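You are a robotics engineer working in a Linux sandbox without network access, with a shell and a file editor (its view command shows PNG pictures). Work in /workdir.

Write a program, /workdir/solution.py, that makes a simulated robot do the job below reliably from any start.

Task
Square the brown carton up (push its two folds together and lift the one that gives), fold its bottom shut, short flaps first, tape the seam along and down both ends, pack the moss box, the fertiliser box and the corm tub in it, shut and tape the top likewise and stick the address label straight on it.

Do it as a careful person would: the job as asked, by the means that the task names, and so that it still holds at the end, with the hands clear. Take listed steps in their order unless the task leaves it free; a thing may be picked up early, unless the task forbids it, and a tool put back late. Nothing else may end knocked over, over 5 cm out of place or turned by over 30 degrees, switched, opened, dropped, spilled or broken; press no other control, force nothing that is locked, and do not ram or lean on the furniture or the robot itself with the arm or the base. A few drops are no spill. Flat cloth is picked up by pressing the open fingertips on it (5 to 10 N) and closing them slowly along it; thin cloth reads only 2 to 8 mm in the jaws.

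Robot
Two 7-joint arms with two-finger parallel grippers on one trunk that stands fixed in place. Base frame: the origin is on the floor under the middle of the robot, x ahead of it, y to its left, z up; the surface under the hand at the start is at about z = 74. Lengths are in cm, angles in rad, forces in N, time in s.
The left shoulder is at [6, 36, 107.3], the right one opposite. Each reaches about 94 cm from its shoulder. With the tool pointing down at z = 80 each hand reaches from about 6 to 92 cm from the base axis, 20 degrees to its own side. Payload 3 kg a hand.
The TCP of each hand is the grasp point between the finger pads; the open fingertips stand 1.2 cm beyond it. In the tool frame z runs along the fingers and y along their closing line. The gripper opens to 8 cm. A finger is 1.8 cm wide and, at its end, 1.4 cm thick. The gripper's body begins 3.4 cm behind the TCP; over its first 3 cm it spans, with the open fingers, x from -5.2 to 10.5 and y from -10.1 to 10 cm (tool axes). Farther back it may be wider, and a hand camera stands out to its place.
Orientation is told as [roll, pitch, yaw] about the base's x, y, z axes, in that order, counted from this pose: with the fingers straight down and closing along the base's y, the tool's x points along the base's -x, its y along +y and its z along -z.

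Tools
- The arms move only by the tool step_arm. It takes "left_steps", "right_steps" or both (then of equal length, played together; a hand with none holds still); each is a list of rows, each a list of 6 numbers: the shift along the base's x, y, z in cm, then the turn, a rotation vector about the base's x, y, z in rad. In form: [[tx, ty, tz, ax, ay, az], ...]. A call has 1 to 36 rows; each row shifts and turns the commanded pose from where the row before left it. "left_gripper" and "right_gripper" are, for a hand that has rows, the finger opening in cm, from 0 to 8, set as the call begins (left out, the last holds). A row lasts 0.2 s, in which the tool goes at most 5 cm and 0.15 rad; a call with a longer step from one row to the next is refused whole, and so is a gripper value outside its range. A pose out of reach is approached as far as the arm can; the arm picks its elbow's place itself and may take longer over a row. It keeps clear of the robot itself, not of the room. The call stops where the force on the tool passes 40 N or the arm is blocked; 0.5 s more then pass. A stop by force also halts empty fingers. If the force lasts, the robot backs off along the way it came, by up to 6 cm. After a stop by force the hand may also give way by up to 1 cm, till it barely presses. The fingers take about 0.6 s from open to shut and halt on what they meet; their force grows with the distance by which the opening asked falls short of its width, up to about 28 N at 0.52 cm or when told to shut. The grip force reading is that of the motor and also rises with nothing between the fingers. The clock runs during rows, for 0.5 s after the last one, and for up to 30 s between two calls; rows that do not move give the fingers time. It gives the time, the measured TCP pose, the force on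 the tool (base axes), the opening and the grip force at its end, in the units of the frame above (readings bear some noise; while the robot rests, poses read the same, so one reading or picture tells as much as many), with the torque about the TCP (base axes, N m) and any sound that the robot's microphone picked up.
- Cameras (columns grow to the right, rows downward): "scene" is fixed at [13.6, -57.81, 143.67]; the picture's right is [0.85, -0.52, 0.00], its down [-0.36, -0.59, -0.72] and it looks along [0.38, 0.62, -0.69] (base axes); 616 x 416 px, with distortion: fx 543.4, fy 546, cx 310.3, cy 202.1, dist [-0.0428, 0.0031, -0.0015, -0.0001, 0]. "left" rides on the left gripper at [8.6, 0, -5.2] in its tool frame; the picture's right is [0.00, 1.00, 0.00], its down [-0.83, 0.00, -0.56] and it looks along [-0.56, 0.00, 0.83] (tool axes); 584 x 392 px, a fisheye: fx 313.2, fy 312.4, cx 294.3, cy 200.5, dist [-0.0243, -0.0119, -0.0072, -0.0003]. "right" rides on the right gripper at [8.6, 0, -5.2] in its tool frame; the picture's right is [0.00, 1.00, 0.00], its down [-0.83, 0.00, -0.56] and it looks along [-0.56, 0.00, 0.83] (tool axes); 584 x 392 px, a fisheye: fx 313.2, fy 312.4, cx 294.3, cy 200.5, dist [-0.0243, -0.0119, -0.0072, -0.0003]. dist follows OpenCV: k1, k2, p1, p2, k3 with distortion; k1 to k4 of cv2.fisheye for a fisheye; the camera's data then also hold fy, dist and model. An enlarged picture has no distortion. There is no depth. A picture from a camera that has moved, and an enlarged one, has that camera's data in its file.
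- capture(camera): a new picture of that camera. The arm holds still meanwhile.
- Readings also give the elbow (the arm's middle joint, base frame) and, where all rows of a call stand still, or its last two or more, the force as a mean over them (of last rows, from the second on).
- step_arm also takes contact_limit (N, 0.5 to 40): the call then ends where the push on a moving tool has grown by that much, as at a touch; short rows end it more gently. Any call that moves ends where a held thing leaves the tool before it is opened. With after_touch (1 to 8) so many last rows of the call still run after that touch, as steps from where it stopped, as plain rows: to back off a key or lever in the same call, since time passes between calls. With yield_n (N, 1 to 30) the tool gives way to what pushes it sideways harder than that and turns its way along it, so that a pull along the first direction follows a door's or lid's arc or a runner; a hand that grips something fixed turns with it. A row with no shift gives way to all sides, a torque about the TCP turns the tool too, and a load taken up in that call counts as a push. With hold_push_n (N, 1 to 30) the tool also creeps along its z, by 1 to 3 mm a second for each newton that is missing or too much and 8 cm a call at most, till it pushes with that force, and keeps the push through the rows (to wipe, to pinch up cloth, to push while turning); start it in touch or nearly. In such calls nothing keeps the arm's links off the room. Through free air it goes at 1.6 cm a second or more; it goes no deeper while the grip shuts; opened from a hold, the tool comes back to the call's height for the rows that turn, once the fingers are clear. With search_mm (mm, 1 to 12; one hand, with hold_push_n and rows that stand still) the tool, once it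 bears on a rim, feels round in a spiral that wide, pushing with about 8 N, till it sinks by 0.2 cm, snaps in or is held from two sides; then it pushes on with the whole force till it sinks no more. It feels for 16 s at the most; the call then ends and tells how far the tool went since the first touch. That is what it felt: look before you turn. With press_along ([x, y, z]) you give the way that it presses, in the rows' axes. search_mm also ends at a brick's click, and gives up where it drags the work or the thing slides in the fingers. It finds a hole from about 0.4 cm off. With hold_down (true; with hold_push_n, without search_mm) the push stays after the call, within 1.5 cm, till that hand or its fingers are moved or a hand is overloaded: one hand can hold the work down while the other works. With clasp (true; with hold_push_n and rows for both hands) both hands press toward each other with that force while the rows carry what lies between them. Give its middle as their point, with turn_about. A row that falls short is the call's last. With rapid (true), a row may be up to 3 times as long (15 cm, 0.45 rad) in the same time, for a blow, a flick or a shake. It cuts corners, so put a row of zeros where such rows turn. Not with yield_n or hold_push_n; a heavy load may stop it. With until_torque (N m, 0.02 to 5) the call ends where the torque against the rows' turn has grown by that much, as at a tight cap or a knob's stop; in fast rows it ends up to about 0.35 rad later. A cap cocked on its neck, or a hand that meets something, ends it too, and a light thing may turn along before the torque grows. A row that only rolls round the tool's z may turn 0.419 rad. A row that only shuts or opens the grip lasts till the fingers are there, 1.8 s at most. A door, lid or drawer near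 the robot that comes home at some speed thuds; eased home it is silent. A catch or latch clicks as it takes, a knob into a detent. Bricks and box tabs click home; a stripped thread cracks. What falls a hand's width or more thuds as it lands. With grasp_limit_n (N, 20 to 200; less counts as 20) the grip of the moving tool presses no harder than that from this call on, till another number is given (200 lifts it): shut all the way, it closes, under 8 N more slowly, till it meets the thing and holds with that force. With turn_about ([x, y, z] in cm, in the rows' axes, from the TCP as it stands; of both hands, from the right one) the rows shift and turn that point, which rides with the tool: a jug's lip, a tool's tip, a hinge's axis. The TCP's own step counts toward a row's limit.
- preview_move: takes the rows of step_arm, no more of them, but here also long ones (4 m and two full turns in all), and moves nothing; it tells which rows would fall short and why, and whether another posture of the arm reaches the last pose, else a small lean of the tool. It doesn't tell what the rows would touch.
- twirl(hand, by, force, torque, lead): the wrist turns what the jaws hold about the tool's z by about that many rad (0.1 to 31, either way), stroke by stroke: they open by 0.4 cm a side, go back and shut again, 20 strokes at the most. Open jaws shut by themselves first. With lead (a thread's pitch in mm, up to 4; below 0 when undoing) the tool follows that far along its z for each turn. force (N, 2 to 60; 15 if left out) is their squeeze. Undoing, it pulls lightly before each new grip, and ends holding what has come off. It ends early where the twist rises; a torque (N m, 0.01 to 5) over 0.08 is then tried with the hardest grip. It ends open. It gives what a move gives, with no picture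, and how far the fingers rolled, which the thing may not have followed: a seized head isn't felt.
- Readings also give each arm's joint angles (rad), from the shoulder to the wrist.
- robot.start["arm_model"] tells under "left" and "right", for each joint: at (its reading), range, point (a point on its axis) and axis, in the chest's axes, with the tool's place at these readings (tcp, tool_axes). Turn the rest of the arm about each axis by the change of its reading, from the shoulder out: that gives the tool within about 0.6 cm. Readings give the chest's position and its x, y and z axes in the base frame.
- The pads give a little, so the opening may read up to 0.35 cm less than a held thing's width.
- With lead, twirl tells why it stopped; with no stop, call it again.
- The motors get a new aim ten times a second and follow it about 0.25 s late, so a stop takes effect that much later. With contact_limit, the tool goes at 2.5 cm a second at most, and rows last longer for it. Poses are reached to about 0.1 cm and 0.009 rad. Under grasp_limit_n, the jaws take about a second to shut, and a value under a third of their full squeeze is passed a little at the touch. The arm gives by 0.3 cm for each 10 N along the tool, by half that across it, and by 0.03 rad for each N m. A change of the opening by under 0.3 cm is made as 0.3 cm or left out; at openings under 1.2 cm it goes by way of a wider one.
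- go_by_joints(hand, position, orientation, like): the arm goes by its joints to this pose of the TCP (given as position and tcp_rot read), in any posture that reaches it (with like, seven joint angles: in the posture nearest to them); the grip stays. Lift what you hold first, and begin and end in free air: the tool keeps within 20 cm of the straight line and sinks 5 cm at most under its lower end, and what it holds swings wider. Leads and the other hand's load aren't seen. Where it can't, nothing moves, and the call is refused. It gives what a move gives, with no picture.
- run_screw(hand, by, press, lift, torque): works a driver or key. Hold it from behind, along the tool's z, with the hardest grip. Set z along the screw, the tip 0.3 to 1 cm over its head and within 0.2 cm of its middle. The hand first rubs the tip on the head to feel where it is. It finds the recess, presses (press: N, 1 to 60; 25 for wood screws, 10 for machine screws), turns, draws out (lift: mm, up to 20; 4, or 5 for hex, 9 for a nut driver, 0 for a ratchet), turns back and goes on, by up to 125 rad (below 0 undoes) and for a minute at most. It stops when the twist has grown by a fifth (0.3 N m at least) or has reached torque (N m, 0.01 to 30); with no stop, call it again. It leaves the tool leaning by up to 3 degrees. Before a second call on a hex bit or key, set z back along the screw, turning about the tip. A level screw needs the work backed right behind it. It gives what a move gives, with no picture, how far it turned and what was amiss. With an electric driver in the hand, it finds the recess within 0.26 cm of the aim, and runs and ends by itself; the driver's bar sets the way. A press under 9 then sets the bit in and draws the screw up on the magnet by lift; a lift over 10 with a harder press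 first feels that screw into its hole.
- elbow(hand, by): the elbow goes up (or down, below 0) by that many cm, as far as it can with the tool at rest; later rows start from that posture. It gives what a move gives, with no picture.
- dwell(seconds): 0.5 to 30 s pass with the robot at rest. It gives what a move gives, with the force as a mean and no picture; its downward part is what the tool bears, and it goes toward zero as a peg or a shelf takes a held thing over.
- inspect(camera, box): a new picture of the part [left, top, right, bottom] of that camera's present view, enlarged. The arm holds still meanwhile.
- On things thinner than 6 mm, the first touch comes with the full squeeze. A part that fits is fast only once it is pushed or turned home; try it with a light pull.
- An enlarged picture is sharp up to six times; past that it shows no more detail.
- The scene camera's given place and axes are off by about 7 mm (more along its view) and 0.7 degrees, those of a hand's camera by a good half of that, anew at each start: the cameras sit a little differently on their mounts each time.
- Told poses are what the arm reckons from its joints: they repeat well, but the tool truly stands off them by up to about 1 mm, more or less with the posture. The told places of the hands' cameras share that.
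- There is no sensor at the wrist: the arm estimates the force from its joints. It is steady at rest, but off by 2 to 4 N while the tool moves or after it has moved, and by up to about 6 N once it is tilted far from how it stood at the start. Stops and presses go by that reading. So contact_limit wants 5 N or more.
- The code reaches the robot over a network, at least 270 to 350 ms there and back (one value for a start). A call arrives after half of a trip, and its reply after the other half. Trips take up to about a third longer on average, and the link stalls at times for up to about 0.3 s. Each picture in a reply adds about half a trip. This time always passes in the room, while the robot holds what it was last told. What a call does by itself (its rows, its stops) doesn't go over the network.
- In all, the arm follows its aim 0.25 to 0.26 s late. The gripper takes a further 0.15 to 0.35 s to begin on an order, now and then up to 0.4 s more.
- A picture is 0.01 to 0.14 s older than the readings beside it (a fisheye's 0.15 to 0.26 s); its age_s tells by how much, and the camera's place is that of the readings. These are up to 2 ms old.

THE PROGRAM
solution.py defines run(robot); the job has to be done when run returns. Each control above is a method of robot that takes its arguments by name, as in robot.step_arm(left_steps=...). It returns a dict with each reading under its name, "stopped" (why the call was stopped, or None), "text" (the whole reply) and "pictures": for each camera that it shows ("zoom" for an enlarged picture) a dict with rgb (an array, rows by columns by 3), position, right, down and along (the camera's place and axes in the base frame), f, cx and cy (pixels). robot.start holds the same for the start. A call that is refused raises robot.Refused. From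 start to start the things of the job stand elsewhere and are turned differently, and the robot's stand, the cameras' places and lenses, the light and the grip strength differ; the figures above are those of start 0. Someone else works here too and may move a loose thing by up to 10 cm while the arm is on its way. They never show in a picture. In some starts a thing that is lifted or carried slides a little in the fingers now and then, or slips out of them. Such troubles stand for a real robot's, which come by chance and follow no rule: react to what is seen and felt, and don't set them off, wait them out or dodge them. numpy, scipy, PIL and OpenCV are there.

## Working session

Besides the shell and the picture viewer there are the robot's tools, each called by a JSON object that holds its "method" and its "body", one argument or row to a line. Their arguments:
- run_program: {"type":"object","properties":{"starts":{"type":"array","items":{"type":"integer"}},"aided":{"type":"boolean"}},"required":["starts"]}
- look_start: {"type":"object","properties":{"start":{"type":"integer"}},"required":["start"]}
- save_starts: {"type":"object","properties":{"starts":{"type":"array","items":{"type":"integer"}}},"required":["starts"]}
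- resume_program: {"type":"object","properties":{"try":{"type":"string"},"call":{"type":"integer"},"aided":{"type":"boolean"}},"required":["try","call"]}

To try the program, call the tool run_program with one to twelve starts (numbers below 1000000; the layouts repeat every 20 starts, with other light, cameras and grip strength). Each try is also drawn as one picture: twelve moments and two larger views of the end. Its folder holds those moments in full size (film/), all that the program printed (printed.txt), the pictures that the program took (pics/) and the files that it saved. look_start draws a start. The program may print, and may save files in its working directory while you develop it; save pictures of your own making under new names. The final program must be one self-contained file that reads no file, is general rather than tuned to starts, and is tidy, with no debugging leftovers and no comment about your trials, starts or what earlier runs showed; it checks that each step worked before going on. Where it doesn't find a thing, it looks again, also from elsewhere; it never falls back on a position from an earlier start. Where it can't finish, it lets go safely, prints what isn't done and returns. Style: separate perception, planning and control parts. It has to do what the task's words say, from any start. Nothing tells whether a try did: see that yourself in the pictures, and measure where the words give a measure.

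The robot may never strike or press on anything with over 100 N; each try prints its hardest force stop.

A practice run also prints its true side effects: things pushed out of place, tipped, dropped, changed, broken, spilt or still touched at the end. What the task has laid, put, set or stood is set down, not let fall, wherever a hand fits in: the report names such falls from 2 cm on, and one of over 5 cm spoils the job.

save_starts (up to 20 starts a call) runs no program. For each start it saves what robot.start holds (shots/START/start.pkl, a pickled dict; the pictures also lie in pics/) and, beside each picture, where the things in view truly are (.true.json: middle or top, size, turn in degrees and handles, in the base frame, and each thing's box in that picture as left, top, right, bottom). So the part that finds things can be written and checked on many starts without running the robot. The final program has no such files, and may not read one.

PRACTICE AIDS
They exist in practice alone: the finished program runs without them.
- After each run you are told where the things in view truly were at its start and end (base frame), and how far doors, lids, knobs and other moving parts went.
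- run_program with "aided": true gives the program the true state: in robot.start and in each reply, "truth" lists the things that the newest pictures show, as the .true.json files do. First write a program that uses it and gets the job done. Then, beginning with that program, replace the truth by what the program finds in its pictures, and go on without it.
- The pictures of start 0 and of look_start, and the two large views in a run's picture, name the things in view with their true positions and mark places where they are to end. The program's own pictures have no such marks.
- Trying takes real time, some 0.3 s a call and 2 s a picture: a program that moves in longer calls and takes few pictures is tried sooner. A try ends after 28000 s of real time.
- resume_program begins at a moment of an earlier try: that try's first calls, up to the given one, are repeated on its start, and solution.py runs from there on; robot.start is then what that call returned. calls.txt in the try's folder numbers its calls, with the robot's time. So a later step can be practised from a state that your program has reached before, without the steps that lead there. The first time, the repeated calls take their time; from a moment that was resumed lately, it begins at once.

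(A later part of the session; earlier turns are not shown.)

{"method": "run_program", "body": {
  "starts": [122,125,127,128,129,131,133,134],
  "aided": true
}}

```text
start 122: the program ran to its end; ended at 1518 s after 701 calls; force stops 1, the hardest at 45 N; side effects: none; picture: runs/085_start122/film.png
truly, at the start (base frame, cm): brown carton middle [36.2, -9.3, 74.2], turned -55.0 degrees; moss box middle [33.6, 20.3, 76.0], turned 119.0 degrees; brown carton inside top [32.9, -11.6, 80.8], turned -55.0 degrees; fertiliser box middle [39.5, 9.3, 75.5], turned -134.0 degrees; corm tub middle [29.9, 9.4, 76.6], turned -113.0 degrees; address label middle [49.5, 16.5, 81.5], turned -100.0 degrees; label feeder middle [53.5, 15.8, 77.7], turned -100.0 degrees; brown carton back top flap middle [50.0, -15.5, 75.0], turned to 0.0 degrees (shut 90.0, open 0.0); brown carton back wall middle [43.6, -20.0, 75.0], turned to 178.0 degrees (shut 90.0, open 0.0); brown carton back bottom flap middle [37.1, -24.5, 75.0], turned to 0.0 degrees (shut 90.0, open 0.0); brown carton front top flap middle [42.6, -4.8, 74.2], turned to 0.0 degrees (shut 90.0, open 0.0); brown carton left top flap middle [40.3, -2.2, 74.8], turned to 0.0 degrees (shut 90.0, open 0.0); brown carton left wall middle [34.2, -6.5, 74.8], turned to 2.0 degrees (shut 90.0, open 0.0); brown carton front bottom flap middle [29.7, -13.8, 74.2], turned to 0.0 degrees (shut 90.0, open 0.0); green tape gun middle [44.8, -42.8, 76.9], turned -15.0 degrees; brown carton left bottom flap middle [28.0, -10.7, 74.8], turned to 0.0 degrees (shut 90.0, open 0.0)
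truly, at the end (base frame, cm): brown carton middle [54.4, -15.7, 78.7], turned -104.0 degrees; moss box middle [47.4, -18.1, 76.7], turned -14.0 degrees; brown carton inside top [47.9, -14.1, 74.8], turned -104.0 degrees; fertiliser box middle [59.1, 1.8, 75.5], turned 150.0 degrees; corm tub middle [29.9, 9.4, 76.6], turned -113.0 degrees; address label middle [49.5, 16.5, 81.5], turned -100.0 degrees; square post middle [58.3, -59.5, 83.2], turned -90.0 degrees; square post middle [51.7, -59.5, 83.2], turned -90.0 degrees; post holder middle [55.0, -59.5, 75.4], turned -90.0 degrees; seedling pot middle [43.0, -59.5, 78.0], turned -170.0 degrees; green tape gun middle [45.1, -42.8, 76.9], turned -15.0 degrees; brown carton left top flap middle [50.4, -4.2, 86.2], turned to -0.5 degrees (shut 90.0, open 0.0); lamp leaflet middle [73.9, -79.0, 87.3], turned -90.0 degrees; label feeder middle [53.5, 15.8, 77.7], turned -100.0 degrees; seedling pot middle [34.5, -59.5, 78.0], turned 170.0 degrees; lamp bar middle [55.5, -79.0, 74.7], turned -90.0 degrees
truly, parts that move: brown carton back top flap turns from 90 (shut) to 0 (open) degrees: 0 at the start, -98.2 to 3.3 on the way, -56.9 at the end; brown carton back wall turns from 90 (shut) to 0 (open) degrees: 178 at the start, 45.1 to 178 on the way, 90.4 at the end; brown carton back bottom flap turns from 90 (shut) to 0 (open) degrees: 0 at the start, 0 to 90.4 on the way, 90 at the end; brown carton front top flap turns from 90 (shut) to 0 (open) degrees: 0 at the start, -102.4 to 14.4 on the way, -59.4 at the end; brown carton left top flap turns from 90 (shut) to 0 (open) degrees: 0 at the start, -4.4 to 0 on the way, -0.5 at the end; brown carton left wall turns from 90 (shut) to 0 (open) degrees: 2 at the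 start, 2 to 134.9 on the way, 89.6 at the end; brown carton front bottom flap turns from 90 (shut) to 0 (open) degrees: 0 at the start, -0.1 to 90.4 on the way, 90.2 at the end; brown carton left bottom flap turns from 90 (shut) to 0 (open) degrees: 0 at the start, -4.5 to 133.6 on the way, 89.8 at the end

start 125: the program ran to its end; ended at 1112 s after 478 calls; force stops 1, the hardest at 46 N; side effects: none; picture: runs/085_start125/film.png
truly, at the start (base frame, cm): brown carton middle [43.9, -5.7, 74.2], turned -106.0 degrees; moss box middle [47.5, 16.4, 76.0], turned -98.0 degrees; brown carton inside top [40.1, -4.6, 80.8], turned -106.0 degrees; fertiliser box middle [36.7, 20.2, 75.5], turned -136.0 degrees; corm tub middle [35.1, 11.2, 76.6], turned -95.0 degrees; address label middle [57.0, 16.6, 81.5], turned -90.0 degrees; green tape gun middle [49.9, -36.2, 76.9], turned 3.0 degrees; label feeder middle [61.0, 16.6, 77.7], turned -90.0 degrees; brown carton back top flap middle [47.8, -20.4, 75.0], turned to 0.0 degrees (shut 90.0, open 0.0); carton leaflet middle [80.1, -15.8, 87.3], turned -94.0 degrees; brown carton right top flap middle [46.4, -23.7, 74.4], turned to -0.0 degrees (shut 90.0, open 0.0); brown carton front top flap middle [51.5, -8.0, 74.2], turned to 0.0 degrees (shut 90.0, open 0.0); brown carton back wall middle [40.2, -18.2, 75.0], turned to 178.0 degrees (shut 90.0, open 0.0); brown carton left top flap middle [52.1, -4.5, 74.8], turned to 0.0 degrees (shut 90.0, open 0.0); brown carton right wall middle [39.2, -21.6, 74.4], turned to 2.0 degrees (shut 90.0, open 0.0); brown carton left wall middle [44.9, -2.4, 74.8], turned to 2.0 degrees (shut 90.0, open 0.0)
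truly, at the end (base frame, cm): brown carton middle [58.4, -6.7, 78.7], turned -92.0 degrees; moss box middle [51.5, -10.7, 76.7], turned 177.0 degrees; brown carton inside top [51.7, -6.4, 74.8], turned -92.0 degrees; fertiliser box middle [51.6, -10.3, 80.2], turned 88.0 degrees; address label middle [57.0, 16.6, 81.5], turned -90.0 degrees; square post middle [56.7, -59.5, 83.2], turned -90.0 degrees; square post middle [63.3, -59.5, 83.2], turned -90.0 degrees; seedling pot middle [48.0, -59.5, 78.0], turned -170.0 degrees; post holder middle [60.0, -59.5, 75.4], turned -90.0 degrees; seedling pot middle [39.5, -59.5, 78.0], turned 170.0 degrees; brown carton left top flap middle [52.1, 3.7, 86.2], turned to -1.4 degrees (shut 90.0, open 0.0); green tape gun middle [49.9, -36.1, 76.9], turned 3.0 degrees; lamp bar middle [60.5, -79.0, 74.7], turned -90.0 degrees; lamp leaflet middle [78.9, -79.0, 87.3], turned -90.0 degrees; lamp base middle [49.5, -79.0, 75.9], turned -90.0 degrees; light module middle [34.6, -65.2, 74.9], turned 90.0 degrees
truly, parts that move: brown carton back top flap turns from 90 (shut) to 0 (open) degrees: 0 at the start, -98.1 to 2.8 on the way, -56.8 at the end; brown carton right top flap turns from 90 (shut) to 0 (open) degrees: -0 at the start, -0 to -0 on the way, -0 at the end; brown carton front top flap turns from 90 (shut) to 0 (open) degrees: 0 at the start, -100 to 18 on the way, -57.9 at the end; brown carton back wall turns from 90 (shut) to 0 (open) degrees: 178 at the start, 45 to 178 on the way, 90.9 at the end; brown carton left top flap turns from 90 (shut) to 0 (open) degrees: 0 at the start, -4.4 to 0 on the way, -1.4 at the end; brown carton right wall turns from 90 (shut) to 0 (open) degrees: 2 at the start, 2 to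 135 on the way, 89.1 at the end; brown carton left wall turns from 90 (shut) to 0 (open) degrees: 2 at the start, 2 to 135 on the way, 89.1 at the end; brown carton right bottom flap turns from 90 (shut) to 0 (open) degrees: -0 at the start, -0 to 133.9 on the way, 89.8 at the end

start 127: the program ran to its end; ended at 1460 s after 607 calls; force stops 0; side effects: none; picture: runs/085_start127/film.png
truly, at the start (base frame, cm): brown carton middle [55.2, -8.5, 74.2], turned -73.0 degrees; moss box middle [51.0, 20.8, 76.0], turned -87.0 degrees; brown carton inside top [51.4, -9.7, 80.8], turned -73.0 degrees; fertiliser box middle [61.6, 10.1, 75.5], turned -97.0 degrees; corm tub middle [54.1, 10.5, 76.6], turned 101.0 degrees; address label middle [67.7, 13.8, 81.5], turned -92.0 degrees; brown carton back bottom flap middle [51.5, -23.3, 75.0], turned to 0.0 degrees (shut 90.0, open 0.0); brown carton right bottom flap middle [52.9, -26.5, 74.4], turned to -0.0 degrees (shut 90.0, open 0.0); brown carton back wall middle [59.0, -20.9, 75.0], turned to 178.0 degrees (shut 90.0, open 0.0); brown carton right wall middle [60.1, -24.3, 74.4], turned to 2.0 degrees (shut 90.0, open 0.0); label feeder middle [71.7, 13.6, 77.7], turned -92.0 degrees; brown carton back top flap middle [66.6, -18.6, 75.0], turned to 0.0 degrees (shut 90.0, open 0.0); green tape gun middle [64.8, -40.6, 76.9], turned -14.0 degrees; brown carton front bottom flap middle [47.6, -10.9, 74.2], turned to 0.0 degrees (shut 90.0, open 0.0); brown carton left bottom flap middle [47.0, -7.4, 74.8], turned to 0.0 degrees (shut 90.0, open 0.0); brown carton left wall middle [54.1, -5.2, 74.8], turned to 2.0 degrees (shut 90.0, open 0.0)
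truly, at the end (base frame, cm): brown carton middle [59.4, -14.1, 78.7], turned -91.0 degrees; address label middle [49.8, -14.1, 83.5], turned 178.0 degrees; square post middle [71.7, -59.5, 83.2], turned -90.0 degrees; seedling pot middle [54.5, -59.5, 78.0], turned 170.0 degrees; seedling pot middle [63.0, -59.5, 78.0], turned -170.0 degrees; square post middle [78.3, -59.5, 83.2], turned -90.0 degrees; light module middle [49.6, -65.2, 74.9], turned 90.0 degrees; green tape gun middle [65.1, -40.6, 76.9], turned -14.0 degrees; post holder middle [75.0, -59.5, 75.4], turned -90.0 degrees; pot saucer middle [52.5, -79.0, 75.7], turned -90.0 degrees; lamp base middle [64.5, -79.0, 75.9], turned -90.0 degrees; brown carton left top flap middle [52.9, -7.1, 82.9], turned to 90.0 degrees (shut 90.0, open 0.0); brown carton left wall middle [52.9, -3.8, 78.7], turned to 89.7 degrees (shut 90.0, open 0.0); lamp bar middle [75.5, -79.0, 74.7], turned -90.0 degrees; brown carton right wall middle [52.5, -24.2, 78.7], turned to 89.7 degrees (shut 90.0, open 0.0); brown carton right top flap middle [52.6, -20.9, 82.9], turned to 89.9 degrees (shut 90.0, open 0.0)
truly, parts that move: brown carton back bottom flap turns from 90 (shut) to 0 (open) degrees: 0 at the start, -1.7 to 90.4 on the way, 90 at the end; brown carton right bottom flap turns from 90 (shut) to 0 (open) degrees: -0 at the start, -0 to 134.4 on the way, 89.6 at the end; brown carton back wall turns from 90 (shut) to 0 (open) degrees: 178 at the start, 45.2 to 178 on the way, 90.3 at the end; brown carton right wall turns from 90 (shut) to 0 (open) degrees: 2 at the start, 2 to 134.8 on the way, 89.7 at the end; brown carton back top flap turns from 90 (shut) to 0 (open) degrees: 0 at the start, -98.4 to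 90.5 on the way, 90.3 at the end; brown carton front bottom flap turns from 90 (shut) to 0 (open) degrees: 0 at the start, -0.2 to 90.4 on the way, 90 at the end; brown carton left bottom flap turns from 90 (shut) to 0 (open) degrees: 0 at the start, -4.4 to 133.9 on the way, 89.6 at the end; brown carton left wall turns from 90 (shut) to 0 (open) degrees: 2 at the start, 2 to 134.8 on the way, 89.7 at the end

start 128: the program ran to its end; ended at 613 s after 289 calls; force stops 0; side effects: none; picture: runs/085_start128/film.png
truly, at the start (base frame, cm): brown carton middle [38.4, -1.8, 74.2], turned -97.0 degrees; moss box middle [41.9, 26.9, 76.0], turned 51.0 degrees; brown carton inside top [34.4, -1.3, 80.8], turned -97.0 degrees; fertiliser box middle [46.9, 14.3, 75.5], turned 150.0 degrees; corm tub middle [34.7, 15.5, 76.6], turned -114.0 degrees; address label middle [56.6, 24.0, 81.5], turned -94.0 degrees; label feeder middle [60.6, 23.7, 77.7], turned -94.0 degrees; brown carton left wall middle [38.8, 1.7, 74.8], turned to 2.0 degrees (shut 90.0, open 0.0); brown carton left top flap middle [46.2, 0.7, 74.8], turned to 0.0 degrees (shut 90.0, open 0.0); brown carton front top flap middle [46.2, -2.8, 74.2], turned to 0.0 degrees (shut 90.0, open 0.0); brown carton back wall middle [36.7, -14.7, 75.0], turned to 178.0 degrees (shut 90.0, open 0.0); brown carton back top flap middle [44.6, -15.7, 75.0], turned to 0.0 degrees (shut 90.0, open 0.0); brown carton left bottom flap middle [31.4, 2.6, 74.8], turned to 0.0 degrees (shut 90.0, open 0.0); brown carton front bottom flap middle [30.5, -0.8, 74.2], turned to 0.0 degrees (shut 90.0, open 0.0); brown carton back bottom flap middle [28.9, -13.7, 75.0], turned to 0.0 degrees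 (shut 90.0, open 0.0); brown carton right wall middle [36.3, -18.2, 74.4], turned to 2.0 degrees (shut 90.0, open 0.0)
truly, at the end (base frame, cm): brown carton middle [38.4, -1.8, 74.2], turned -97.0 degrees; moss box middle [41.9, 26.9, 76.0], turned 51.0 degrees; brown carton inside top [34.4, -1.3, 80.8], turned -97.0 degrees; fertiliser box middle [46.9, 14.3, 75.5], turned 150.0 degrees; corm tub middle [34.7, 15.5, 76.6], turned -114.0 degrees; address label middle [56.6, 24.0, 81.5], turned -94.0 degrees; square post middle [56.7, -54.5, 83.2], turned -90.0 degrees; square post middle [63.3, -54.5, 83.2], turned -90.0 degrees; seedling pot middle [48.0, -54.5, 78.0], turned -170.0 degrees; post holder middle [60.0, -54.5, 75.4], turned -90.0 degrees; seedling pot middle [39.5, -54.5, 78.0], turned 170.0 degrees; green tape gun middle [48.8, -37.6, 76.9], turned -14.0 degrees; lamp bar middle [60.5, -74.0, 74.7], turned -90.0 degrees; lamp leaflet middle [78.9, -74.0, 87.3], turned -90.0 degrees; lamp base middle [49.5, -74.0, 75.9], turned -90.0 degrees; light module middle [34.6, -60.2, 74.9], turned 90.0 degrees
truly, parts that move: brown carton left wall turns from 90 (shut) to 0 (open) degrees: 2 at the start, 2 to 2 on the way, 2 at the end; brown carton left top flap turns from 90 (shut) to 0 (open) degrees: 0 at the start, 0 to 0 on the way, 0 at the end; brown carton front top flap turns from 90 (shut) to 0 (open) degrees: 0 at the start, 0 to 0 on the way, 0 at the end; brown carton back wall turns from 90 (shut) to 0 (open) degrees: 178 at the start, 178 to 178 on the way, 178 at the end; brown carton back top flap turns from 90 (shut) to 0 (open) degrees: 0 at the start, 0 to 0 on the way, 0 at the end; brown carton left bottom flap turns from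 90 (shut) to 0 (open) degrees: 0 at the start, 0 to 0 on the way, 0 at the end; brown carton front bottom flap turns from 90 (shut) to 0 (open) degrees: 0 at the start, 0 to 0 on the way, 0 at the end; brown carton back bottom flap turns from 90 (shut) to 0 (open) degrees: 0 at the start, 0 to 0 on the way, 0 at the end

start 129: the program ran to its end; ended at 1261 s after 539 calls; force stops 0; side effects: none; picture: runs/085_start129/film.png
truly, at the start (base frame, cm): brown carton middle [51.9, -22.1, 74.2], turned -58.0 degrees; moss box middle [47.4, 4.2, 76.0], turned 81.0 degrees; brown carton inside top [48.6, -24.2, 80.8], turned -58.0 degrees; fertiliser box middle [57.8, -1.6, 75.5], turned 92.0 degrees; corm tub middle [44.3, -5.1, 76.6], turned -100.0 degrees; address label middle [66.8, 1.7, 81.5], turned -83.0 degrees; label feeder middle [70.7, 2.2, 77.7], turned -83.0 degrees; brown carton left top flap middle [56.4, -15.1, 74.8], turned to 0.0 degrees (shut 90.0, open 0.0); brown carton front top flap middle [58.6, -17.9, 74.2], turned to 0.0 degrees (shut 90.0, open 0.0); brown carton back bottom flap middle [52.2, -37.3, 75.0], turned to 0.0 degrees (shut 90.0, open 0.0); brown carton left wall middle [50.1, -19.1, 74.8], turned to 2.0 degrees (shut 90.0, open 0.0); brown carton right bottom flap middle [54.4, -40.0, 74.4], turned to -0.0 degrees (shut 90.0, open 0.0); brown carton front bottom flap middle [45.3, -26.3, 74.2], turned to 0.0 degrees (shut 90.0, open 0.0); brown carton left bottom flap middle [43.7, -23.1, 74.8], turned to 0.0 degrees (shut 90.0, open 0.0); brown carton back wall middle [58.9, -33.1, 75.0], turned to 178.0 degrees (shut 90.0, open 0.0); green tape gun middle [59.2, -52.4, 76.9], turned -5.0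 degrees
truly, at the end (base frame, cm): brown carton middle [58.1, -20.7, 78.7], turned -92.0 degrees; address label middle [48.0, -21.4, 83.5], turned 178.0 degrees; green tape gun middle [59.6, -52.4, 76.9], turned -5.0 degrees; square post middle [66.7, -74.5, 83.2], turned -90.0 degrees; square post middle [73.3, -74.5, 83.2], turned -90.0 degrees; seedling pot middle [58.0, -74.5, 78.0], turned -170.0 degrees; seedling pot middle [49.5, -74.5, 78.0], turned 170.0 degrees; brown carton right top flap middle [51.0, -27.5, 82.9], turned to 89.9 degrees (shut 90.0, open 0.0); post holder middle [70.0, -74.5, 75.4], turned -90.0 degrees; brown carton right wall middle [51.0, -30.8, 78.7], turned to 88.2 degrees (shut 90.0, open 0.0); brown carton left top flap middle [51.7, -13.8, 82.9], turned to 89.9 degrees (shut 90.0, open 0.0); light module middle [44.6, -80.2, 74.9], turned 90.0 degrees; brown carton left wall middle [51.8, -10.4, 78.7], turned to 88.2 degrees (shut 90.0, open 0.0); brown carton front top flap middle [54.7, -20.6, 83.3], turned to 90.2 degrees (shut 90.0, open 0.0); brown carton back top flap middle [48.0, -20.7, 83.3], turned to 90.3 degrees (shut 90.0, open 0.0)
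truly, parts that move: brown carton left top flap turns from 90 (shut) to 0 (open) degrees: 0 at the start, -4.4 to 113.3 on the way, 89.9 at the end; brown carton front top flap turns from 90 (shut) to 0 (open) degrees: 0 at the start, -97.9 to 90.4 on the way, 90.2 at the end; brown carton back bottom flap turns from 90 (shut) to 0 (open) degrees: 0 at the start, -0.7 to 90.4 on the way, 90 at the end; brown carton left wall turns from 90 (shut) to 0 (open) degrees: 2 at the start, 2 to 134.9 on the way, 88.2 at the end; brown carton right bottom flap turns from 90 (shut) to 0 (open) degrees: -0 at the start, -0 to 133.9 on the way, 89.6 at the end; brown carton front bottom flap turns from 90 (shut) to 0 (open) degrees: 0 at the start, 0 to 90.4 on the way, 90 at the end; brown carton left bottom flap turns from 90 (shut) to 0 (open) degrees: 0 at the start, -6.2 to 133.9 on the way, 89.6 at the end; brown carton back wall turns from 90 (shut) to 0 (open) degrees: 178 at the start, 45.1 to 178 on the way, 91.8 at the end

start 131: the program ran to its end; ended at 634 s after 285 calls; force stops 0; side effects: none; picture: runs/085_start131/film.png
truly, at the start (base frame, cm): brown carton middle [52.1, -9.2, 74.2], turned -88.0 degrees; moss box middle [44.0, 16.6, 76.0], turned 12.0 degrees; brown carton inside top [48.2, -9.4, 80.8], turned -88.0 degrees; fertiliser box middle [56.5, 11.8, 75.5], turned -96.0 degrees; corm tub middle [45.4, 6.5, 76.6], turned -26.0 degrees; address label middle [66.3, 11.2, 81.5], turned -83.0 degrees; brown carton back wall middle [52.7, -22.2, 75.0], turned to 178.0 degrees (shut 90.0, open 0.0); brown carton back bottom flap middle [44.8, -22.6, 75.0], turned to 0.0 degrees (shut 90.0, open 0.0); brown carton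 back top flap middle [60.6, -21.9, 75.0], turned to 0.0 degrees (shut 90.0, open 0.0); label feeder middle [70.3, 11.7, 77.7], turned -83.0 degrees; brown carton front bottom flap middle [44.3, -9.6, 74.2], turned to 0.0 degrees (shut 90.0, open 0.0); green tape gun middle [59.9, -46.8, 76.9], turned -1.0 degrees; brown carton left wall middle [52.0, -5.7, 74.8], turned to 2.0 degrees (shut 90.0, open 0.0); brown carton front top flap middle [60.0, -8.9, 74.2], turned to 0.0 degrees (shut 90.0, open 0.0); brown carton left bottom flap middle [44.5, -6.1, 74.8], turned to 0.0 degrees (shut 90.0, open 0.0); brown carton left top flap middle [59.5, -5.4, 74.8], turned to 0.0 degrees (shut 90.0, open 0.0)
truly, at the end (base frame, cm): brown carton middle [42.8, -18.6, 85.1], turned -86.0 degrees; moss box middle [44.0, 16.6, 76.0], turned 12.0 degrees; brown carton inside top [49.5, -18.1, 89.1], turned -86.0 degrees; fertiliser box middle [56.5, 11.8, 75.5], turned -96.0 degrees; corm tub middle [45.4, 6.5, 76.6], turned -26.0 degrees; address label middle [66.3, 11.2, 81.5], turned -83.0 degrees; square post middle [66.7, -64.5, 83.2], turned -90.0 degrees; green tape gun middle [57.8, -56.5, 76.9], turned 23.0 degrees; square post middle [73.3, -64.5, 83.2], turned -90.0 degrees; seedling pot middle [58.0, -64.5, 78.0], turned -170.0 degrees; seedling pot middle [50.3, -66.4, 78.0], turned -173.0 degrees; brown carton left bottom flap middle [49.0, -11.2, 89.5], turned to 86.6 degrees (shut 90.0, open 0.0); post holder middle [70.0, -64.5, 75.4], turned -90.0 degrees; brown carton left wall middle [48.7, -7.9, 85.1], turned to 90.0 degrees (shut 90.0, open 0.0); light module middle [44.6, -70.2, 74.9], turned 90.0 degrees; brown carton right wall middle [50.2, -28.2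, 85.1], turned to 90.0 degrees (shut 90.0, open 0.0)
truly, parts that move: brown carton back wall turns from 90 (shut) to 0 (open) degrees: 178 at the start, 45.1 to 178 on the way, 90 at the end; brown carton back bottom flap turns from 90 (shut) to 0 (open) degrees: 0 at the start, -0.2 to 90.4 on the way, 50.4 at the end; brown carton back top flap turns from 90 (shut) to 0 (open) degrees: 0 at the start, -1 to 4.2 on the way, -0.1 at the end; brown carton front bottom flap turns from 90 (shut) to 0 (open) degrees: 0 at the start, 0 to 90.4 on the way, 51.9 at the end; brown carton left wall turns from 90 (shut) to 0 (open) degrees: 2 at the start, 2 to 134.9 on the way, 90 at the end; brown carton front top flap turns from 90 (shut) to 0 (open) degrees: 0 at the start, 0 to 15.2 on the way, 6 at the end; brown carton left bottom flap turns from 90 (shut) to 0 (open) degrees: 0 at the start, -4.4 to 134.3 on the way, 86.6 at the end; brown carton left top flap turns from 90 (shut) to 0 (open) degrees: 0 at the start, 0 to 0 on the way, 0 at the end

start 133: the program ran to its end; ended at 1543 s after 662 calls; force stops 1, the hardest at 41 N; side effects: none; picture: runs/085_start133/film.png
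truly, at the start (base frame, cm): brown carton middle [63.2, -15.1, 74.2], turned -114.0 degrees; moss box middle [45.6, 11.8, 76.0], turned 103.0 degrees; brown carton inside top [59.6, -13.5, 80.8], turned -114.0 degrees; fertiliser box middle [54.6, 5.8, 75.5], turned 86.0 degrees; corm tub middle [46.7, -4.7, 76.6], turned -19.0 degrees; address label middle [67.5, 7.2, 81.5], turned -84.0 degrees; brown carton back wall middle [57.8, -26.9, 75.0], turned to 178.0 degrees (shut 90.0, open 0.0); brown carton right wall middle [56.3, -30.1, 74.4], turned to 2.0 degrees (shut 90.0, open 0.0); brown carton back top flap middle [65.0, -30.2, 75.0], turned to 0.0 degrees (shut 90.0, open 0.0); brown carton right top flap middle [63.2, -33.2, 74.4], turned to -0.0 degrees (shut 90.0, open 0.0); brown carton back bottom flap middle [50.6, -23.7, 75.0], turned to 0.0 degrees (shut 90.0, open 0.0); brown carton right bottom flap middle [49.5, -27.0, 74.4], turned to -0.0 degrees (shut 90.0, open 0.0); green tape gun middle [58.1, -51.9, 76.9], turned 14.0 degrees; brown carton front top flap middle [70.3, -18.4, 74.2], turned to 0.0 degrees (shut 90.0, open 0.0); brown carton front bottom flap middle [56.0, -11.8, 74.2], turned to 0.0 degrees (shut 90.0, open 0.0); brown carton left wall middle [64.6, -11.9, 74.8], turned to 2.0 degrees (shut 90.0, open 0.0)
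truly, at the end (base frame, cm): brown carton middle [60.8, -21.1, 78.7], turned -95.0 degrees; address label middle [50.7, -21.3, 83.5], turned 175.0 degrees; square post middle [66.7, -69.5, 83.2], turned -90.0 degrees; green tape gun middle [58.2, -51.9, 76.9], turned 14.0 degrees; square post middle [73.3, -69.5, 83.2], turned -90.0 degrees; seedling pot middle [58.0, -69.5, 78.0], turned -170.0 degrees; seedling pot middle [49.5, -69.5, 78.0], turned 170.0 degrees; post holder middle [70.0, -69.5, 75.4], turned -90.0 degrees; brown carton right top flap middle [53.5, -27.4, 82.9], turned to 89.9 degrees (shut 90.0, open 0.0); light module middle [44.6, -75.2, 74.9], turned 90.0 degrees; brown carton right wall middle [53.2, -30.7, 78.7], turned to 89.1 degrees (shut 90.0, open 0.0); brown carton left top flap middle [54.8, -13.8, 82.9], turned to 89.9 degrees (shut 90.0, open 0.0); brown carton left wall middle [55.0, -10.5, 78.7], turned to 89.1 degrees (shut 90.0, open 0.0); brown carton front top flap middle [57.5, -20.8, 83.3], turned to 90.2 degrees (shut 90.0, open 0.0); brown carton back top flap middle [50.8, -20.4, 83.3], turned to 90.2 degrees (shut 90.0, open 0.0)
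truly, parts that move: brown carton back wall turns from 90 (shut) to 0 (open) degrees: 178 at the start, 45 to 178 on the way, 90.9 at the end; brown carton right wall turns from 90 (shut) to 0 (open) degrees: 2 at the start, 2 to 135 on the way, 89.1 at the end; brown carton back top flap turns from 90 (shut) to 0 (open) degrees: 0 at the start, -97.3 to 90.4 on the way, 90.2 at the end; brown carton right top flap turns from 90 (shut) to 0 (open) degrees: -0 at the start, -0 to 99.2 on the way, 89.9 at the end; brown carton back bottom flap turns from 90 (shut) to 0 (open) degrees: 0 at the start, -0.1 to 90.4 on the way, 90 at the end; brown carton right bottom flap turns from 90 (shut) to 0 (open) degrees: -0 at the start, -0 to 134.6 on the way, 89.6 at the end; brown carton front top flap turns from 90 (shut) to 0 (open) degrees: 0 at the start, -99.8 to 90.4 on the way, 90.2 at the end; brown carton front bottom flap turns from 90 (shut) to 0 (open) degrees: 0 at the start, -0.6 to 90.4 on the way, 90 at the end

start 134: the program ran to its end; ended at 1580 s after 695 calls; force stops 0; side effects: none; picture: runs/085_start134/film.png
truly, at the start (base frame, cm): brown carton middle [37.9, -23.9, 74.2], turned -55.0 degrees; moss box middle [31.7, 4.7, 76.0], turned -91.0 degrees; brown carton inside top [34.6, -26.2, 80.8], turned -55.0 degrees; fertiliser box middle [43.8, 6.3, 75.5], turned 71.0 degrees; corm tub middle [32.1, -3.0, 76.6], turned -58.0 degrees; address label middle [51.1, -1.9, 81.5], turned -90.0 degrees; label feeder middle [55.1, -1.9, 77.7], turned -90.0 degrees; green tape gun middle [43.7, -53.6, 76.9], turned 14.0 degrees; brown carton back bottom flap middle [38.8, -39.1, 75.0], turned to 0.0 degrees (shut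 90.0, open 0.0); brown carton back wall middle [45.3, -34.6, 75.0], turned to 178.0 degrees (shut 90.0, open 0.0); brown carton back top flap middle [51.8, -30.1, 75.0], turned to 0.0 degrees (shut 90.0, open 0.0); brown carton left top flap middle [42.0, -16.8, 74.8], turned to 0.0 degrees (shut 90.0, open 0.0); brown carton front top flap middle [44.4, -19.4, 74.2], turned to 0.0 degrees (shut 90.0, open 0.0); brown carton front bottom flap middle [31.4, -28.4, 74.2], turned to 0.0 degrees (shut 90.0, open 0.0); carton leaflet middle [75.7, -26.8, 87.3], turned -100.0 degrees; brown carton left bottom flap middle [29.7, -25.3, 74.8], turned to 0.0 degrees (shut 90.0, open 0.0)
truly, at the end (base frame, cm): brown carton middle [53.4, -25.7, 78.7], turned -96.0 degrees; address label middle [43.7, -25.5, 83.5], turned 174.0 degrees; square post middle [58.3, -74.5, 83.2], turned -90.0 degrees; square post middle [51.7, -74.5, 83.2], turned -90.0 degrees; green tape gun middle [43.8, -53.5, 76.9], turned 14.0 degrees; brown carton right top flap middle [46.0, -31.9, 82.9], turned to 90.0 degrees (shut 90.0, open 0.0); post holder middle [55.0, -74.5, 75.4], turned -90.0 degrees; seedling pot middle [43.0, -74.5, 78.0], turned -170.0 degrees; brown carton right wall middle [45.7, -35.2, 78.7], turned to 89.4 degrees (shut 90.0, open 0.0); label feeder middle [55.1, -1.9, 77.7], turned -90.0 degrees; brown carton left top flap middle [47.5, -18.2, 82.9], turned to 90.0 degrees (shut 90.0, open 0.0); brown carton front top flap middle [50.1, -25.3, 83.3], turned to 90.2 degrees (shut 90.0, open 0.0); brown carton left wall middle [47.8, -14.9, 78.7], turned to 89.4 degrees (shut 90.0, open 0.0); seedling pot middle [34.5, -74.5, 78.0], turned 170.0 degrees; brown carton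 back top flap middle [43.4, -24.8, 83.3], turned to 90.4 degrees (shut 90.0, open 0.0); carton leaflet middle [75.7, -26.8, 87.3], turned -100.0 degrees
truly, parts that move: brown carton back bottom flap turns from 90 (shut) to 0 (open) degrees: 0 at the start, -0.1 to 90.4 on the way, 90 at the end; brown carton back wall turns from 90 (shut) to 0 (open) degrees: 178 at the start, 45.2 to 178 on the way, 90.6 at the end; brown carton back top flap turns from 90 (shut) to 0 (open) degrees: 0 at the start, -96.5 to 90.4 on the way, 90.4 at the end; brown carton left top flap turns from 90 (shut) to 0 (open) degrees: 0 at the start, -4.4 to 113.8 on the way, 90 at the end; brown carton front top flap turns from 90 (shut) to 0 (open) degrees: 0 at the start, -100.4 to 90.4 on the way, 90.2 at the end; brown carton front bottom flap turns from 90 (shut) to 0 (open) degrees: 0 at the start, -0.3 to 90.4 on the way, 90 at the end; brown carton left bottom flap turns from 90 (shut) to 0 (open) degrees: 0 at the start, -4.5 to 134.1 on the way, 89.7 at the end; brown carton left wall turns from 90 (shut) to 0 (open) degrees: 2 at the start, 2 to 134.8 on the way, 89.4 at the end
```

```bash
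cd /workdir; W=130 ./sm 085 | grep -v "MOVED\|PLACES"
```

```text
== 085_start122
  REFUSED
  TAPE down 4.2 5.5 off -0.1 0.0 []
T: stand it upright: the carton does not stand.
T: stand it upright: a move was stopped: stopped in row 3 (left hand): the force on the tool passed its limit at 45 N (the reading
  FIT Article fert None v1 ERR 0.09 0.04 0.0 | z75.5 tilt0
  FIT Article fert None v1 ERR 0.16 -0.08 -0.6 | z75.5 tilt0
  FIT Article fert None v1 ERR 0.20 -0.13 -1.2 | z75.5 tilt0
  FIT Article fert None v1 ERR 0.14 -0.12 -1.2 | z75.5 tilt0
  FIT Article fert None v1 ERR 0.16 -0.16 -1.2 | z75.5 tilt0
  FIT Article fert None v1 ERR 0.18 -0.09 -1.2 | z75.5 tilt0
  FIT Article fert None v1 ERR 0.23 -0.14 -2.5 | z75.5 tilt0
  FIT Article fert None v1 ERR 0.12 -0.10 0.0 | z75.5 tilt0
T: pack the fertiliser box: the jaws could not be set round the fertiliser box.
  FIT Article fert None v1 ERR 0.16 -0.13 -1.2 | z75.5 tilt0
  FIT Article fert None v1 ERR 0.22 -0.14 -1.2 | z75.5 tilt0
  FIT Article fert None v1 ERR 0.16 -0.10 -0.6 | z75.5 tilt0
  FIT Article fert None v1 ERR 0.23 -0.13 -1.2 | z75.5 tilt0
  FIT Article fert None v1 ERR 0.15 -0.12 -0.6 | z75.5 tilt0
  FIT Article fert None v1 ERR 0.17 -0.15 -1.2 | z75.5 tilt0
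  FIT Article fert None v1 ERR 0.18 -0.13 -1.2 | z75.5 tilt0
  FIT Article fert None v1 ERR 0.17 -0.12 -0.9 | z75.5 tilt0
T: pack the fertiliser box: the jaws could not be set round the fertiliser box.
  FIT Article fert None v1 ERR 0.19 -0.15 -1.2 | z75.5 tilt0
  FIT Article fert None v1 ERR 0.18 -0.13 -1.2 | z75.5 tilt0
  FIT Article fert None v1 ERR 0.16 -0.12 -1.2 | z75.5 tilt0
  FIT Article fert None v1 ERR 0.15 -0.13 -1.2 | z75.5 tilt0
  FIT Article fert None v1 ERR 0.16 -0.10 -0.6 | z75.5 tilt0
  FIT Article fert None v1 ERR 0.11 -0.12 0.0 | z75.5 tilt0
  FIT Article fert None v1 ERR 0.13 -0.12 -1.6 | z75.5 tilt0
T: pack the fertiliser box: the jaws could not be set round the fertiliser box.
  FIT Article fert None v1 ERR 0.14 -0.10 -1.2 | z75.5 tilt0
  FIT Article fert None v1 ERR 0.17 -0.11 -1.2 | z75.5 tilt0
  FIT Article fert None v1 ERR 0.17 -0.11 0.0 | z75.5 tilt0
  FIT Article fert None v1 ERR 0.17 -0.11 -1.2 | z75.5 tilt0
  FIT Article fert None v1 ERR 0.19 -0.13 -1.2 | z75.5 tilt0
  FIT Article fert None v1 ERR 0.19 -0.12 0.0 | z75.5 tilt0
  FIT Article fert None v1 ERR 0.17 -0.10 0.0 | z75.5 tilt0
  FIT Article fert None v1 ERR 0.19 -0.10 -1.2 | z75.5 tilt0
T: pack the fertiliser box: the jaws could not be set round the fertiliser box.
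PRINT Not done: pack the fertiliser box; pack the corm tub; fold the top's short flaps; fold the top's long flaps; tape the top; s
== 085_start125
  REFUSED
  TAPE down 4.5 6.5 off -0.1 -0.1 []
T: stand it upright: the carton does not stand.
T: stand it upright: a move was stopped: stopped in row 3 (left hand): the force on the tool passed its limit at 46 N (the reading
  FIT Article corm None v1 ERR 0.00 0.07 -85.0 | z76.6 tilt0
  FIT Article corm None v1 ERR 11.00 -20.93 -85.0 | z76.6 tilt0
  FIT Article corm None v1 ERR 15.50 -24.93 -85.0 | z76.6 tilt0
  FIT Article corm None v1 ERR 22.50 7.58 -85.0 | z76.6 tilt0
  FIT Article corm None v1 ERR 21.50 -24.93 -85.0 | z76.6 tilt0
  FIT Article corm None v1 ERR 14.50 -0.92 -85.0 | z76.6 tilt0
  FIT Article corm None v1 ERR 20.00 -3.92 -85.0 | z76.6 tilt0
  FIT Article corm None v1 ERR 21.50 2.08 -85.0 | z76.6 tilt0
  FIT Article corm None v1 ERR 25.00 -7.42 -85.0 | z76.6 tilt0
  FIT Article corm None v1 ERR -25.00 5.57 -85.0 | z76.6 tilt0
  FIT Article corm None v1 ERR -25.00 11.57 -85.0 | z76.6 tilt0
  FIT Article corm None v1 ERR -25.00 17.57 -85.0 | z76.6 tilt0
  FIT Article corm None v1 ERR -25.00 23.57 -85.0 | z76.6 tilt0
  FIT Article corm None v1 ERR 7.50 4.58 -85.0 | z76.6 tilt0
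  FIT Article corm None v1 ERR 9.00 -24.93 -85.0 | z76.6 tilt0
  FIT Article corm None v1 ERR 12.50 8.07 -85.0 | z76.6 tilt0
  FIT Article corm None v1 ERR 16.50 12.58 -85.0 | z76.6 tilt0
T: pack the corm tub: the corm tub was not found.
  FIT Article corm None v1 ERR 0.00 0.07 -85.0 | z76.6 tilt0
  FIT Article corm None v1 ERR 11.50 -20.43 -85.0 | z76.6 tilt0
  FIT Article corm None v1 ERR 15.50 -24.93 -85.0 | z76.6 tilt0
  FIT Article corm None v1 ERR 23.00 8.08 -85.0 | z76.6 tilt0
  FIT Article corm None v1 ERR 21.50 -24.93 -85.0 | z76.6 tilt0
  FIT Article corm None v1 ERR 14.50 -0.92 -85.0 | z76.6 tilt0
  FIT Article corm None v1 ERR 20.00 -3.42 -85.0 | z76.6 tilt0
  FIT Article corm None v1 ERR 23.50 1.58 -85.0 | z76.6 tilt0
  FIT Article corm None v1 ERR 25.00 -6.92 -85.0 | z76.6 tilt0
  FIT Article corm None v1 ERR -25.00 5.07 -85.0 | z76.6 tilt0
  FIT Article corm None v1 ERR -25.00 11.07 -85.0 | z76.6 tilt0
  FIT Article corm None v1 ERR -25.00 17.07 -85.0 | z76.6 tilt0
  FIT Article corm None v1 ERR -25.00 23.07 -85.0 | z76.6 tilt0
  FIT Article corm None v1 ERR 7.50 4.58 -85.0 | z76.6 tilt0
  FIT Article corm None v1 ERR 8.00 -24.93 -85.0 | z76.6 tilt0
  FIT Article corm None v1 ERR 12.00 8.57 -85.0 | z76.6 tilt0
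  FIT Article corm None v1 ERR 16.00 13.08 -85.0 | z76.6 tilt0
T: pack the corm tub: the corm tub was not found.
  FIT Article corm None v1 ERR 0.00 0.07 -85.0 | z76.6 tilt0
  FIT Article corm None v1 ERR 11.50 -20.93 -85.0 | z76.6 tilt0
  FIT Article corm None v1 ERR 16.00 -24.93 -85.0 | z76.6 tilt0
  FIT Article corm None v1 ERR 22.50 8.08 -85.0 | z76.6 tilt0
  FIT Article corm None v1 ERR 22.00 -24.93 -85.0 | z76.6 tilt0
  FIT Article corm None v1 ERR 14.50 -0.92 -85.0 | z76.6 tilt0
  FIT Article corm None v1 ERR 20.00 -3.92 -85.0 | z76.6 tilt0
  FIT Article corm None v1 ERR 21.00 2.08 -85.0 | z76.6 tilt0
  FIT Article corm None v1 ERR 25.00 -7.42 -85.0 | z76.6 tilt0
  FIT Article corm None v1 ERR -25.00 5.07 -85.0 | z76.6 tilt0
  FIT Article corm None v1 ERR -25.00 11.07 -85.0 | z76.6 tilt0
  FIT Article corm None v1 ERR -25.00 17.07 -85.0 | z76.6 tilt0
  FIT Article corm None v1 ERR -25.00 23.07 -85.0 | z76.6 tilt0
  FIT Article corm None v1 ERR 8.00 4.58 -85.0 | z76.6 tilt0
  FIT Article corm None v1 ERR 8.50 -24.93 -85.0 | z76.6 tilt0
  FIT Article corm None v1 ERR 12.50 8.57 -85.0 | z76.6 tilt0
  FIT Article corm None v1 ERR 16.50 13.08 -85.0 | z76.6 tilt0
T: pack the corm tub: the corm tub was not found.
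  FIT Article corm None v1 ERR 0.00 0.07 -85.0 | z76.6 tilt0
  FIT Article corm None v1 ERR 11.00 -20.43 -85.0 | z76.6 tilt0
  FIT Article corm None v1 ERR 15.00 -24.93 -85.0 | z76.6 tilt0
  FIT Article corm None v1 ERR 22.50 8.08 -85.0 | z76.6 tilt0
  FIT Article corm None v1 ERR 21.00 -24.93 -85.0 | z76.6 tilt0
  FIT Article corm None v1 ERR 14.50 -0.42 -85.0 | z76.6 tilt0
  FIT Article corm None v1 ERR 20.00 -3.42 -85.0 | z76.6 tilt0
  FIT Article corm None v1 ERR 22.50 2.08 -85.0 | z76.6 tilt0
  FIT Article corm None v1 ERR 25.00 -6.92 -85.0 | z76.6 tilt0
  FIT Article corm None v1 ERR -25.00 5.57 -85.0 | z76.6 tilt0
  FIT Article corm None v1 ERR -25.00 11.57 -85.0 | z76.6 tilt0
  FIT Article corm None v1 ERR -25.00 17.57 -85.0 | z76.6 tilt0
  FIT Article corm None v1 ERR -25.00 23.57 -85.0 | z76.6 tilt0
  FIT Article corm None v1 ERR 8.00 4.58 -85.0 | z76.6 tilt0
  FIT Article corm None v1 ERR 9.00 -24.93 -85.0 | z76.6 tilt0
  FIT Article corm None v1 ERR 12.50 8.57 -85.0 | z76.6 tilt0
  FIT Article corm None v1 ERR 17.00 12.58 -85.0 | z76.6 tilt0
T: pack the corm tub: the corm tub was not found.
PRINT Not done: pack the corm tub; fold the top's short flaps; fold the top's long flaps; tape the top; stick the label on.
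== 085_start127
T: make room: a move was stopped: stopped in row 3 (left hand): the held thing left the tool; the commanded pose is now the measur
  TAPE down 3.8 5.8 off 0.0 0.0 []
T: pack the corm tub: a move was stopped: stopped in row 3 (left hand): the held thing left the tool; the commanded pose is now th
  TAPE down 7.0 8.0 off -0.1 -0.1 []
PRINT The job is done.
== 085_start128
  FIT Article fert None v1 ERR -0.21 0.02 0.0 | z75.5 tilt0
  FIT Article fert None v1 ERR -0.11 -0.08 0.0 | z75.5 tilt0
  FIT Article fert None v1 ERR -0.12 -0.06 -0.6 | z75.5 tilt0
  FIT Article fert None v1 ERR -0.08 -0.06 0.0 | z75.5 tilt0
  FIT Article fert None v1 ERR -0.09 -0.08 -0.9 | z75.5 tilt0
  FIT Article fert None v1 ERR -0.10 -0.06 -1.2 | z75.5 tilt0
  FIT Article fert None v1 ERR -0.12 -0.03 -0.9 | z75.5 tilt0
  FIT Article fert None v1 ERR -0.13 -0.05 0.0 | z75.5 tilt0
T: make room: the jaws could not be set round the fertiliser box.
  FIT Article fert None v1 ERR -0.14 -0.03 -0.6 | z75.5 tilt0
  FIT Article fert None v1 ERR -0.12 -0.03 -0.6 | z75.5 tilt0
  FIT Article fert None v1 ERR -0.10 -0.03 0.0 | z75.5 tilt0
  FIT Article fert None v1 ERR -0.14 -0.03 -0.3 | z75.5 tilt0
  FIT Article fert None v1 ERR -0.12 -0.03 -0.3 | z75.5 tilt0
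  FIT Article fert None v1 ERR -0.13 -0.05 0.0 | z75.5 tilt0
  FIT Article fert None v1 ERR -0.07 -0.08 0.0 | z75.5 tilt0
  FIT Article fert None v1 ERR -0.12 -0.07 0.0 | z75.5 tilt0
T: make room: the jaws could not be set round the fertiliser box.
  FIT Article fert None v1 ERR -0.13 -0.05 -0.3 | z75.5 tilt0
  FIT Article fert None v1 ERR -0.09 -0.05 -0.6 | z75.5 tilt0
  FIT Article fert None v1 ERR -0.13 -0.06 0.0 | z75.5 tilt0
  FIT Article fert None v1 ERR -0.09 -0.05 -0.3 | z75.5 tilt0
  FIT Article fert None v1 ERR -0.10 -0.07 0.0 | z75.5 tilt0
  FIT Article fert None v1 ERR -0.08 -0.06 0.0 | z75.5 tilt0
  FIT Article fert None v1 ERR -0.13 -0.05 0.0 | z75.5 tilt0
  FIT Article fert None v1 ERR -0.14 -0.03 0.0 | z75.5 tilt0
T: make room: the jaws could not be set round the fertiliser box.
  FIT Article fert None v1 ERR -0.12 -0.07 0.0 | z75.5 tilt0
  FIT Article fert None v1 ERR -0.11 -0.04 -0.6 | z75.5 tilt0
  FIT Article fert None v1 ERR -0.10 -0.10 -0.3 | z75.5 tilt0
  FIT Article fert None v1 ERR -0.12 -0.02 0.0 | z75.5 tilt0
  FIT Article fert None v1 ERR -0.14 -0.03 0.0 | z75.5 tilt0
  FIT Article fert None v1 ERR -0.09 -0.05 -0.9 | z75.5 tilt0
  FIT Article fert None v1 ERR -0.11 -0.08 0.0 | z75.5 tilt0
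  FIT Article fert None v1 ERR -0.11 -0.05 0.0 | z75.5 tilt0
T: make room: the jaws could not be set round the fertiliser box.
PRINT Not done: make room; square the carton; stand it bottom up; fold the bottom's short flaps; fold the bottom's long flaps; tap
== 085_start129
T: stand it bottom up: no way found for the left arm.
T: stand it bottom up: the left hand fell short of its aim.
  TAPE down 4.2 6.5 off -0.1 0.0 []
  TAPE down 6.5 8.0 off -0.1 0.0 []
PRINT The job is done.
== 085_start131
T: tape the bottom: a move was stopped: stopped (right hand): the held thing left the tool; the commanded pose is now the measured
T: tape the bottom: no way found for the right arm.
PRINT Not done: tape the bottom; lay the carton down; stand it upright; spread the top's long flaps; pack the moss box; pack the f
== 085_start133
T: tape the bottom: the tape gun has slipped in the jaws.
  REFUSED
T: tape the bottom: the tape gun has slipped in the jaws.
  REFUSED
  TAPE down 6.5 6.8 off -0.1 0.0 []
T: stand it upright: the carton does not stand.
T: stand it upright: a move was stopped: stopped in row 3 (left hand): the force on the tool passed its limit at 41 N (the reading
  TAPE down 7.5 8.0 off 0.1 0.0 []
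PRINT The job is done.
== 085_start134
T: make room: the corm tub is not in the jaws.
T: tape the bottom: the left hand fell short of its aim.
  TAPE down 3.8 0.0 off -0.1 9.0 ['the right end', 'the seam']
  TAPE down 4.0 5.8 off 0.1 -0.1 []
  TAPE down 3.8 8.0 off 0.0 0.0 []
PRINT The job is done.
```

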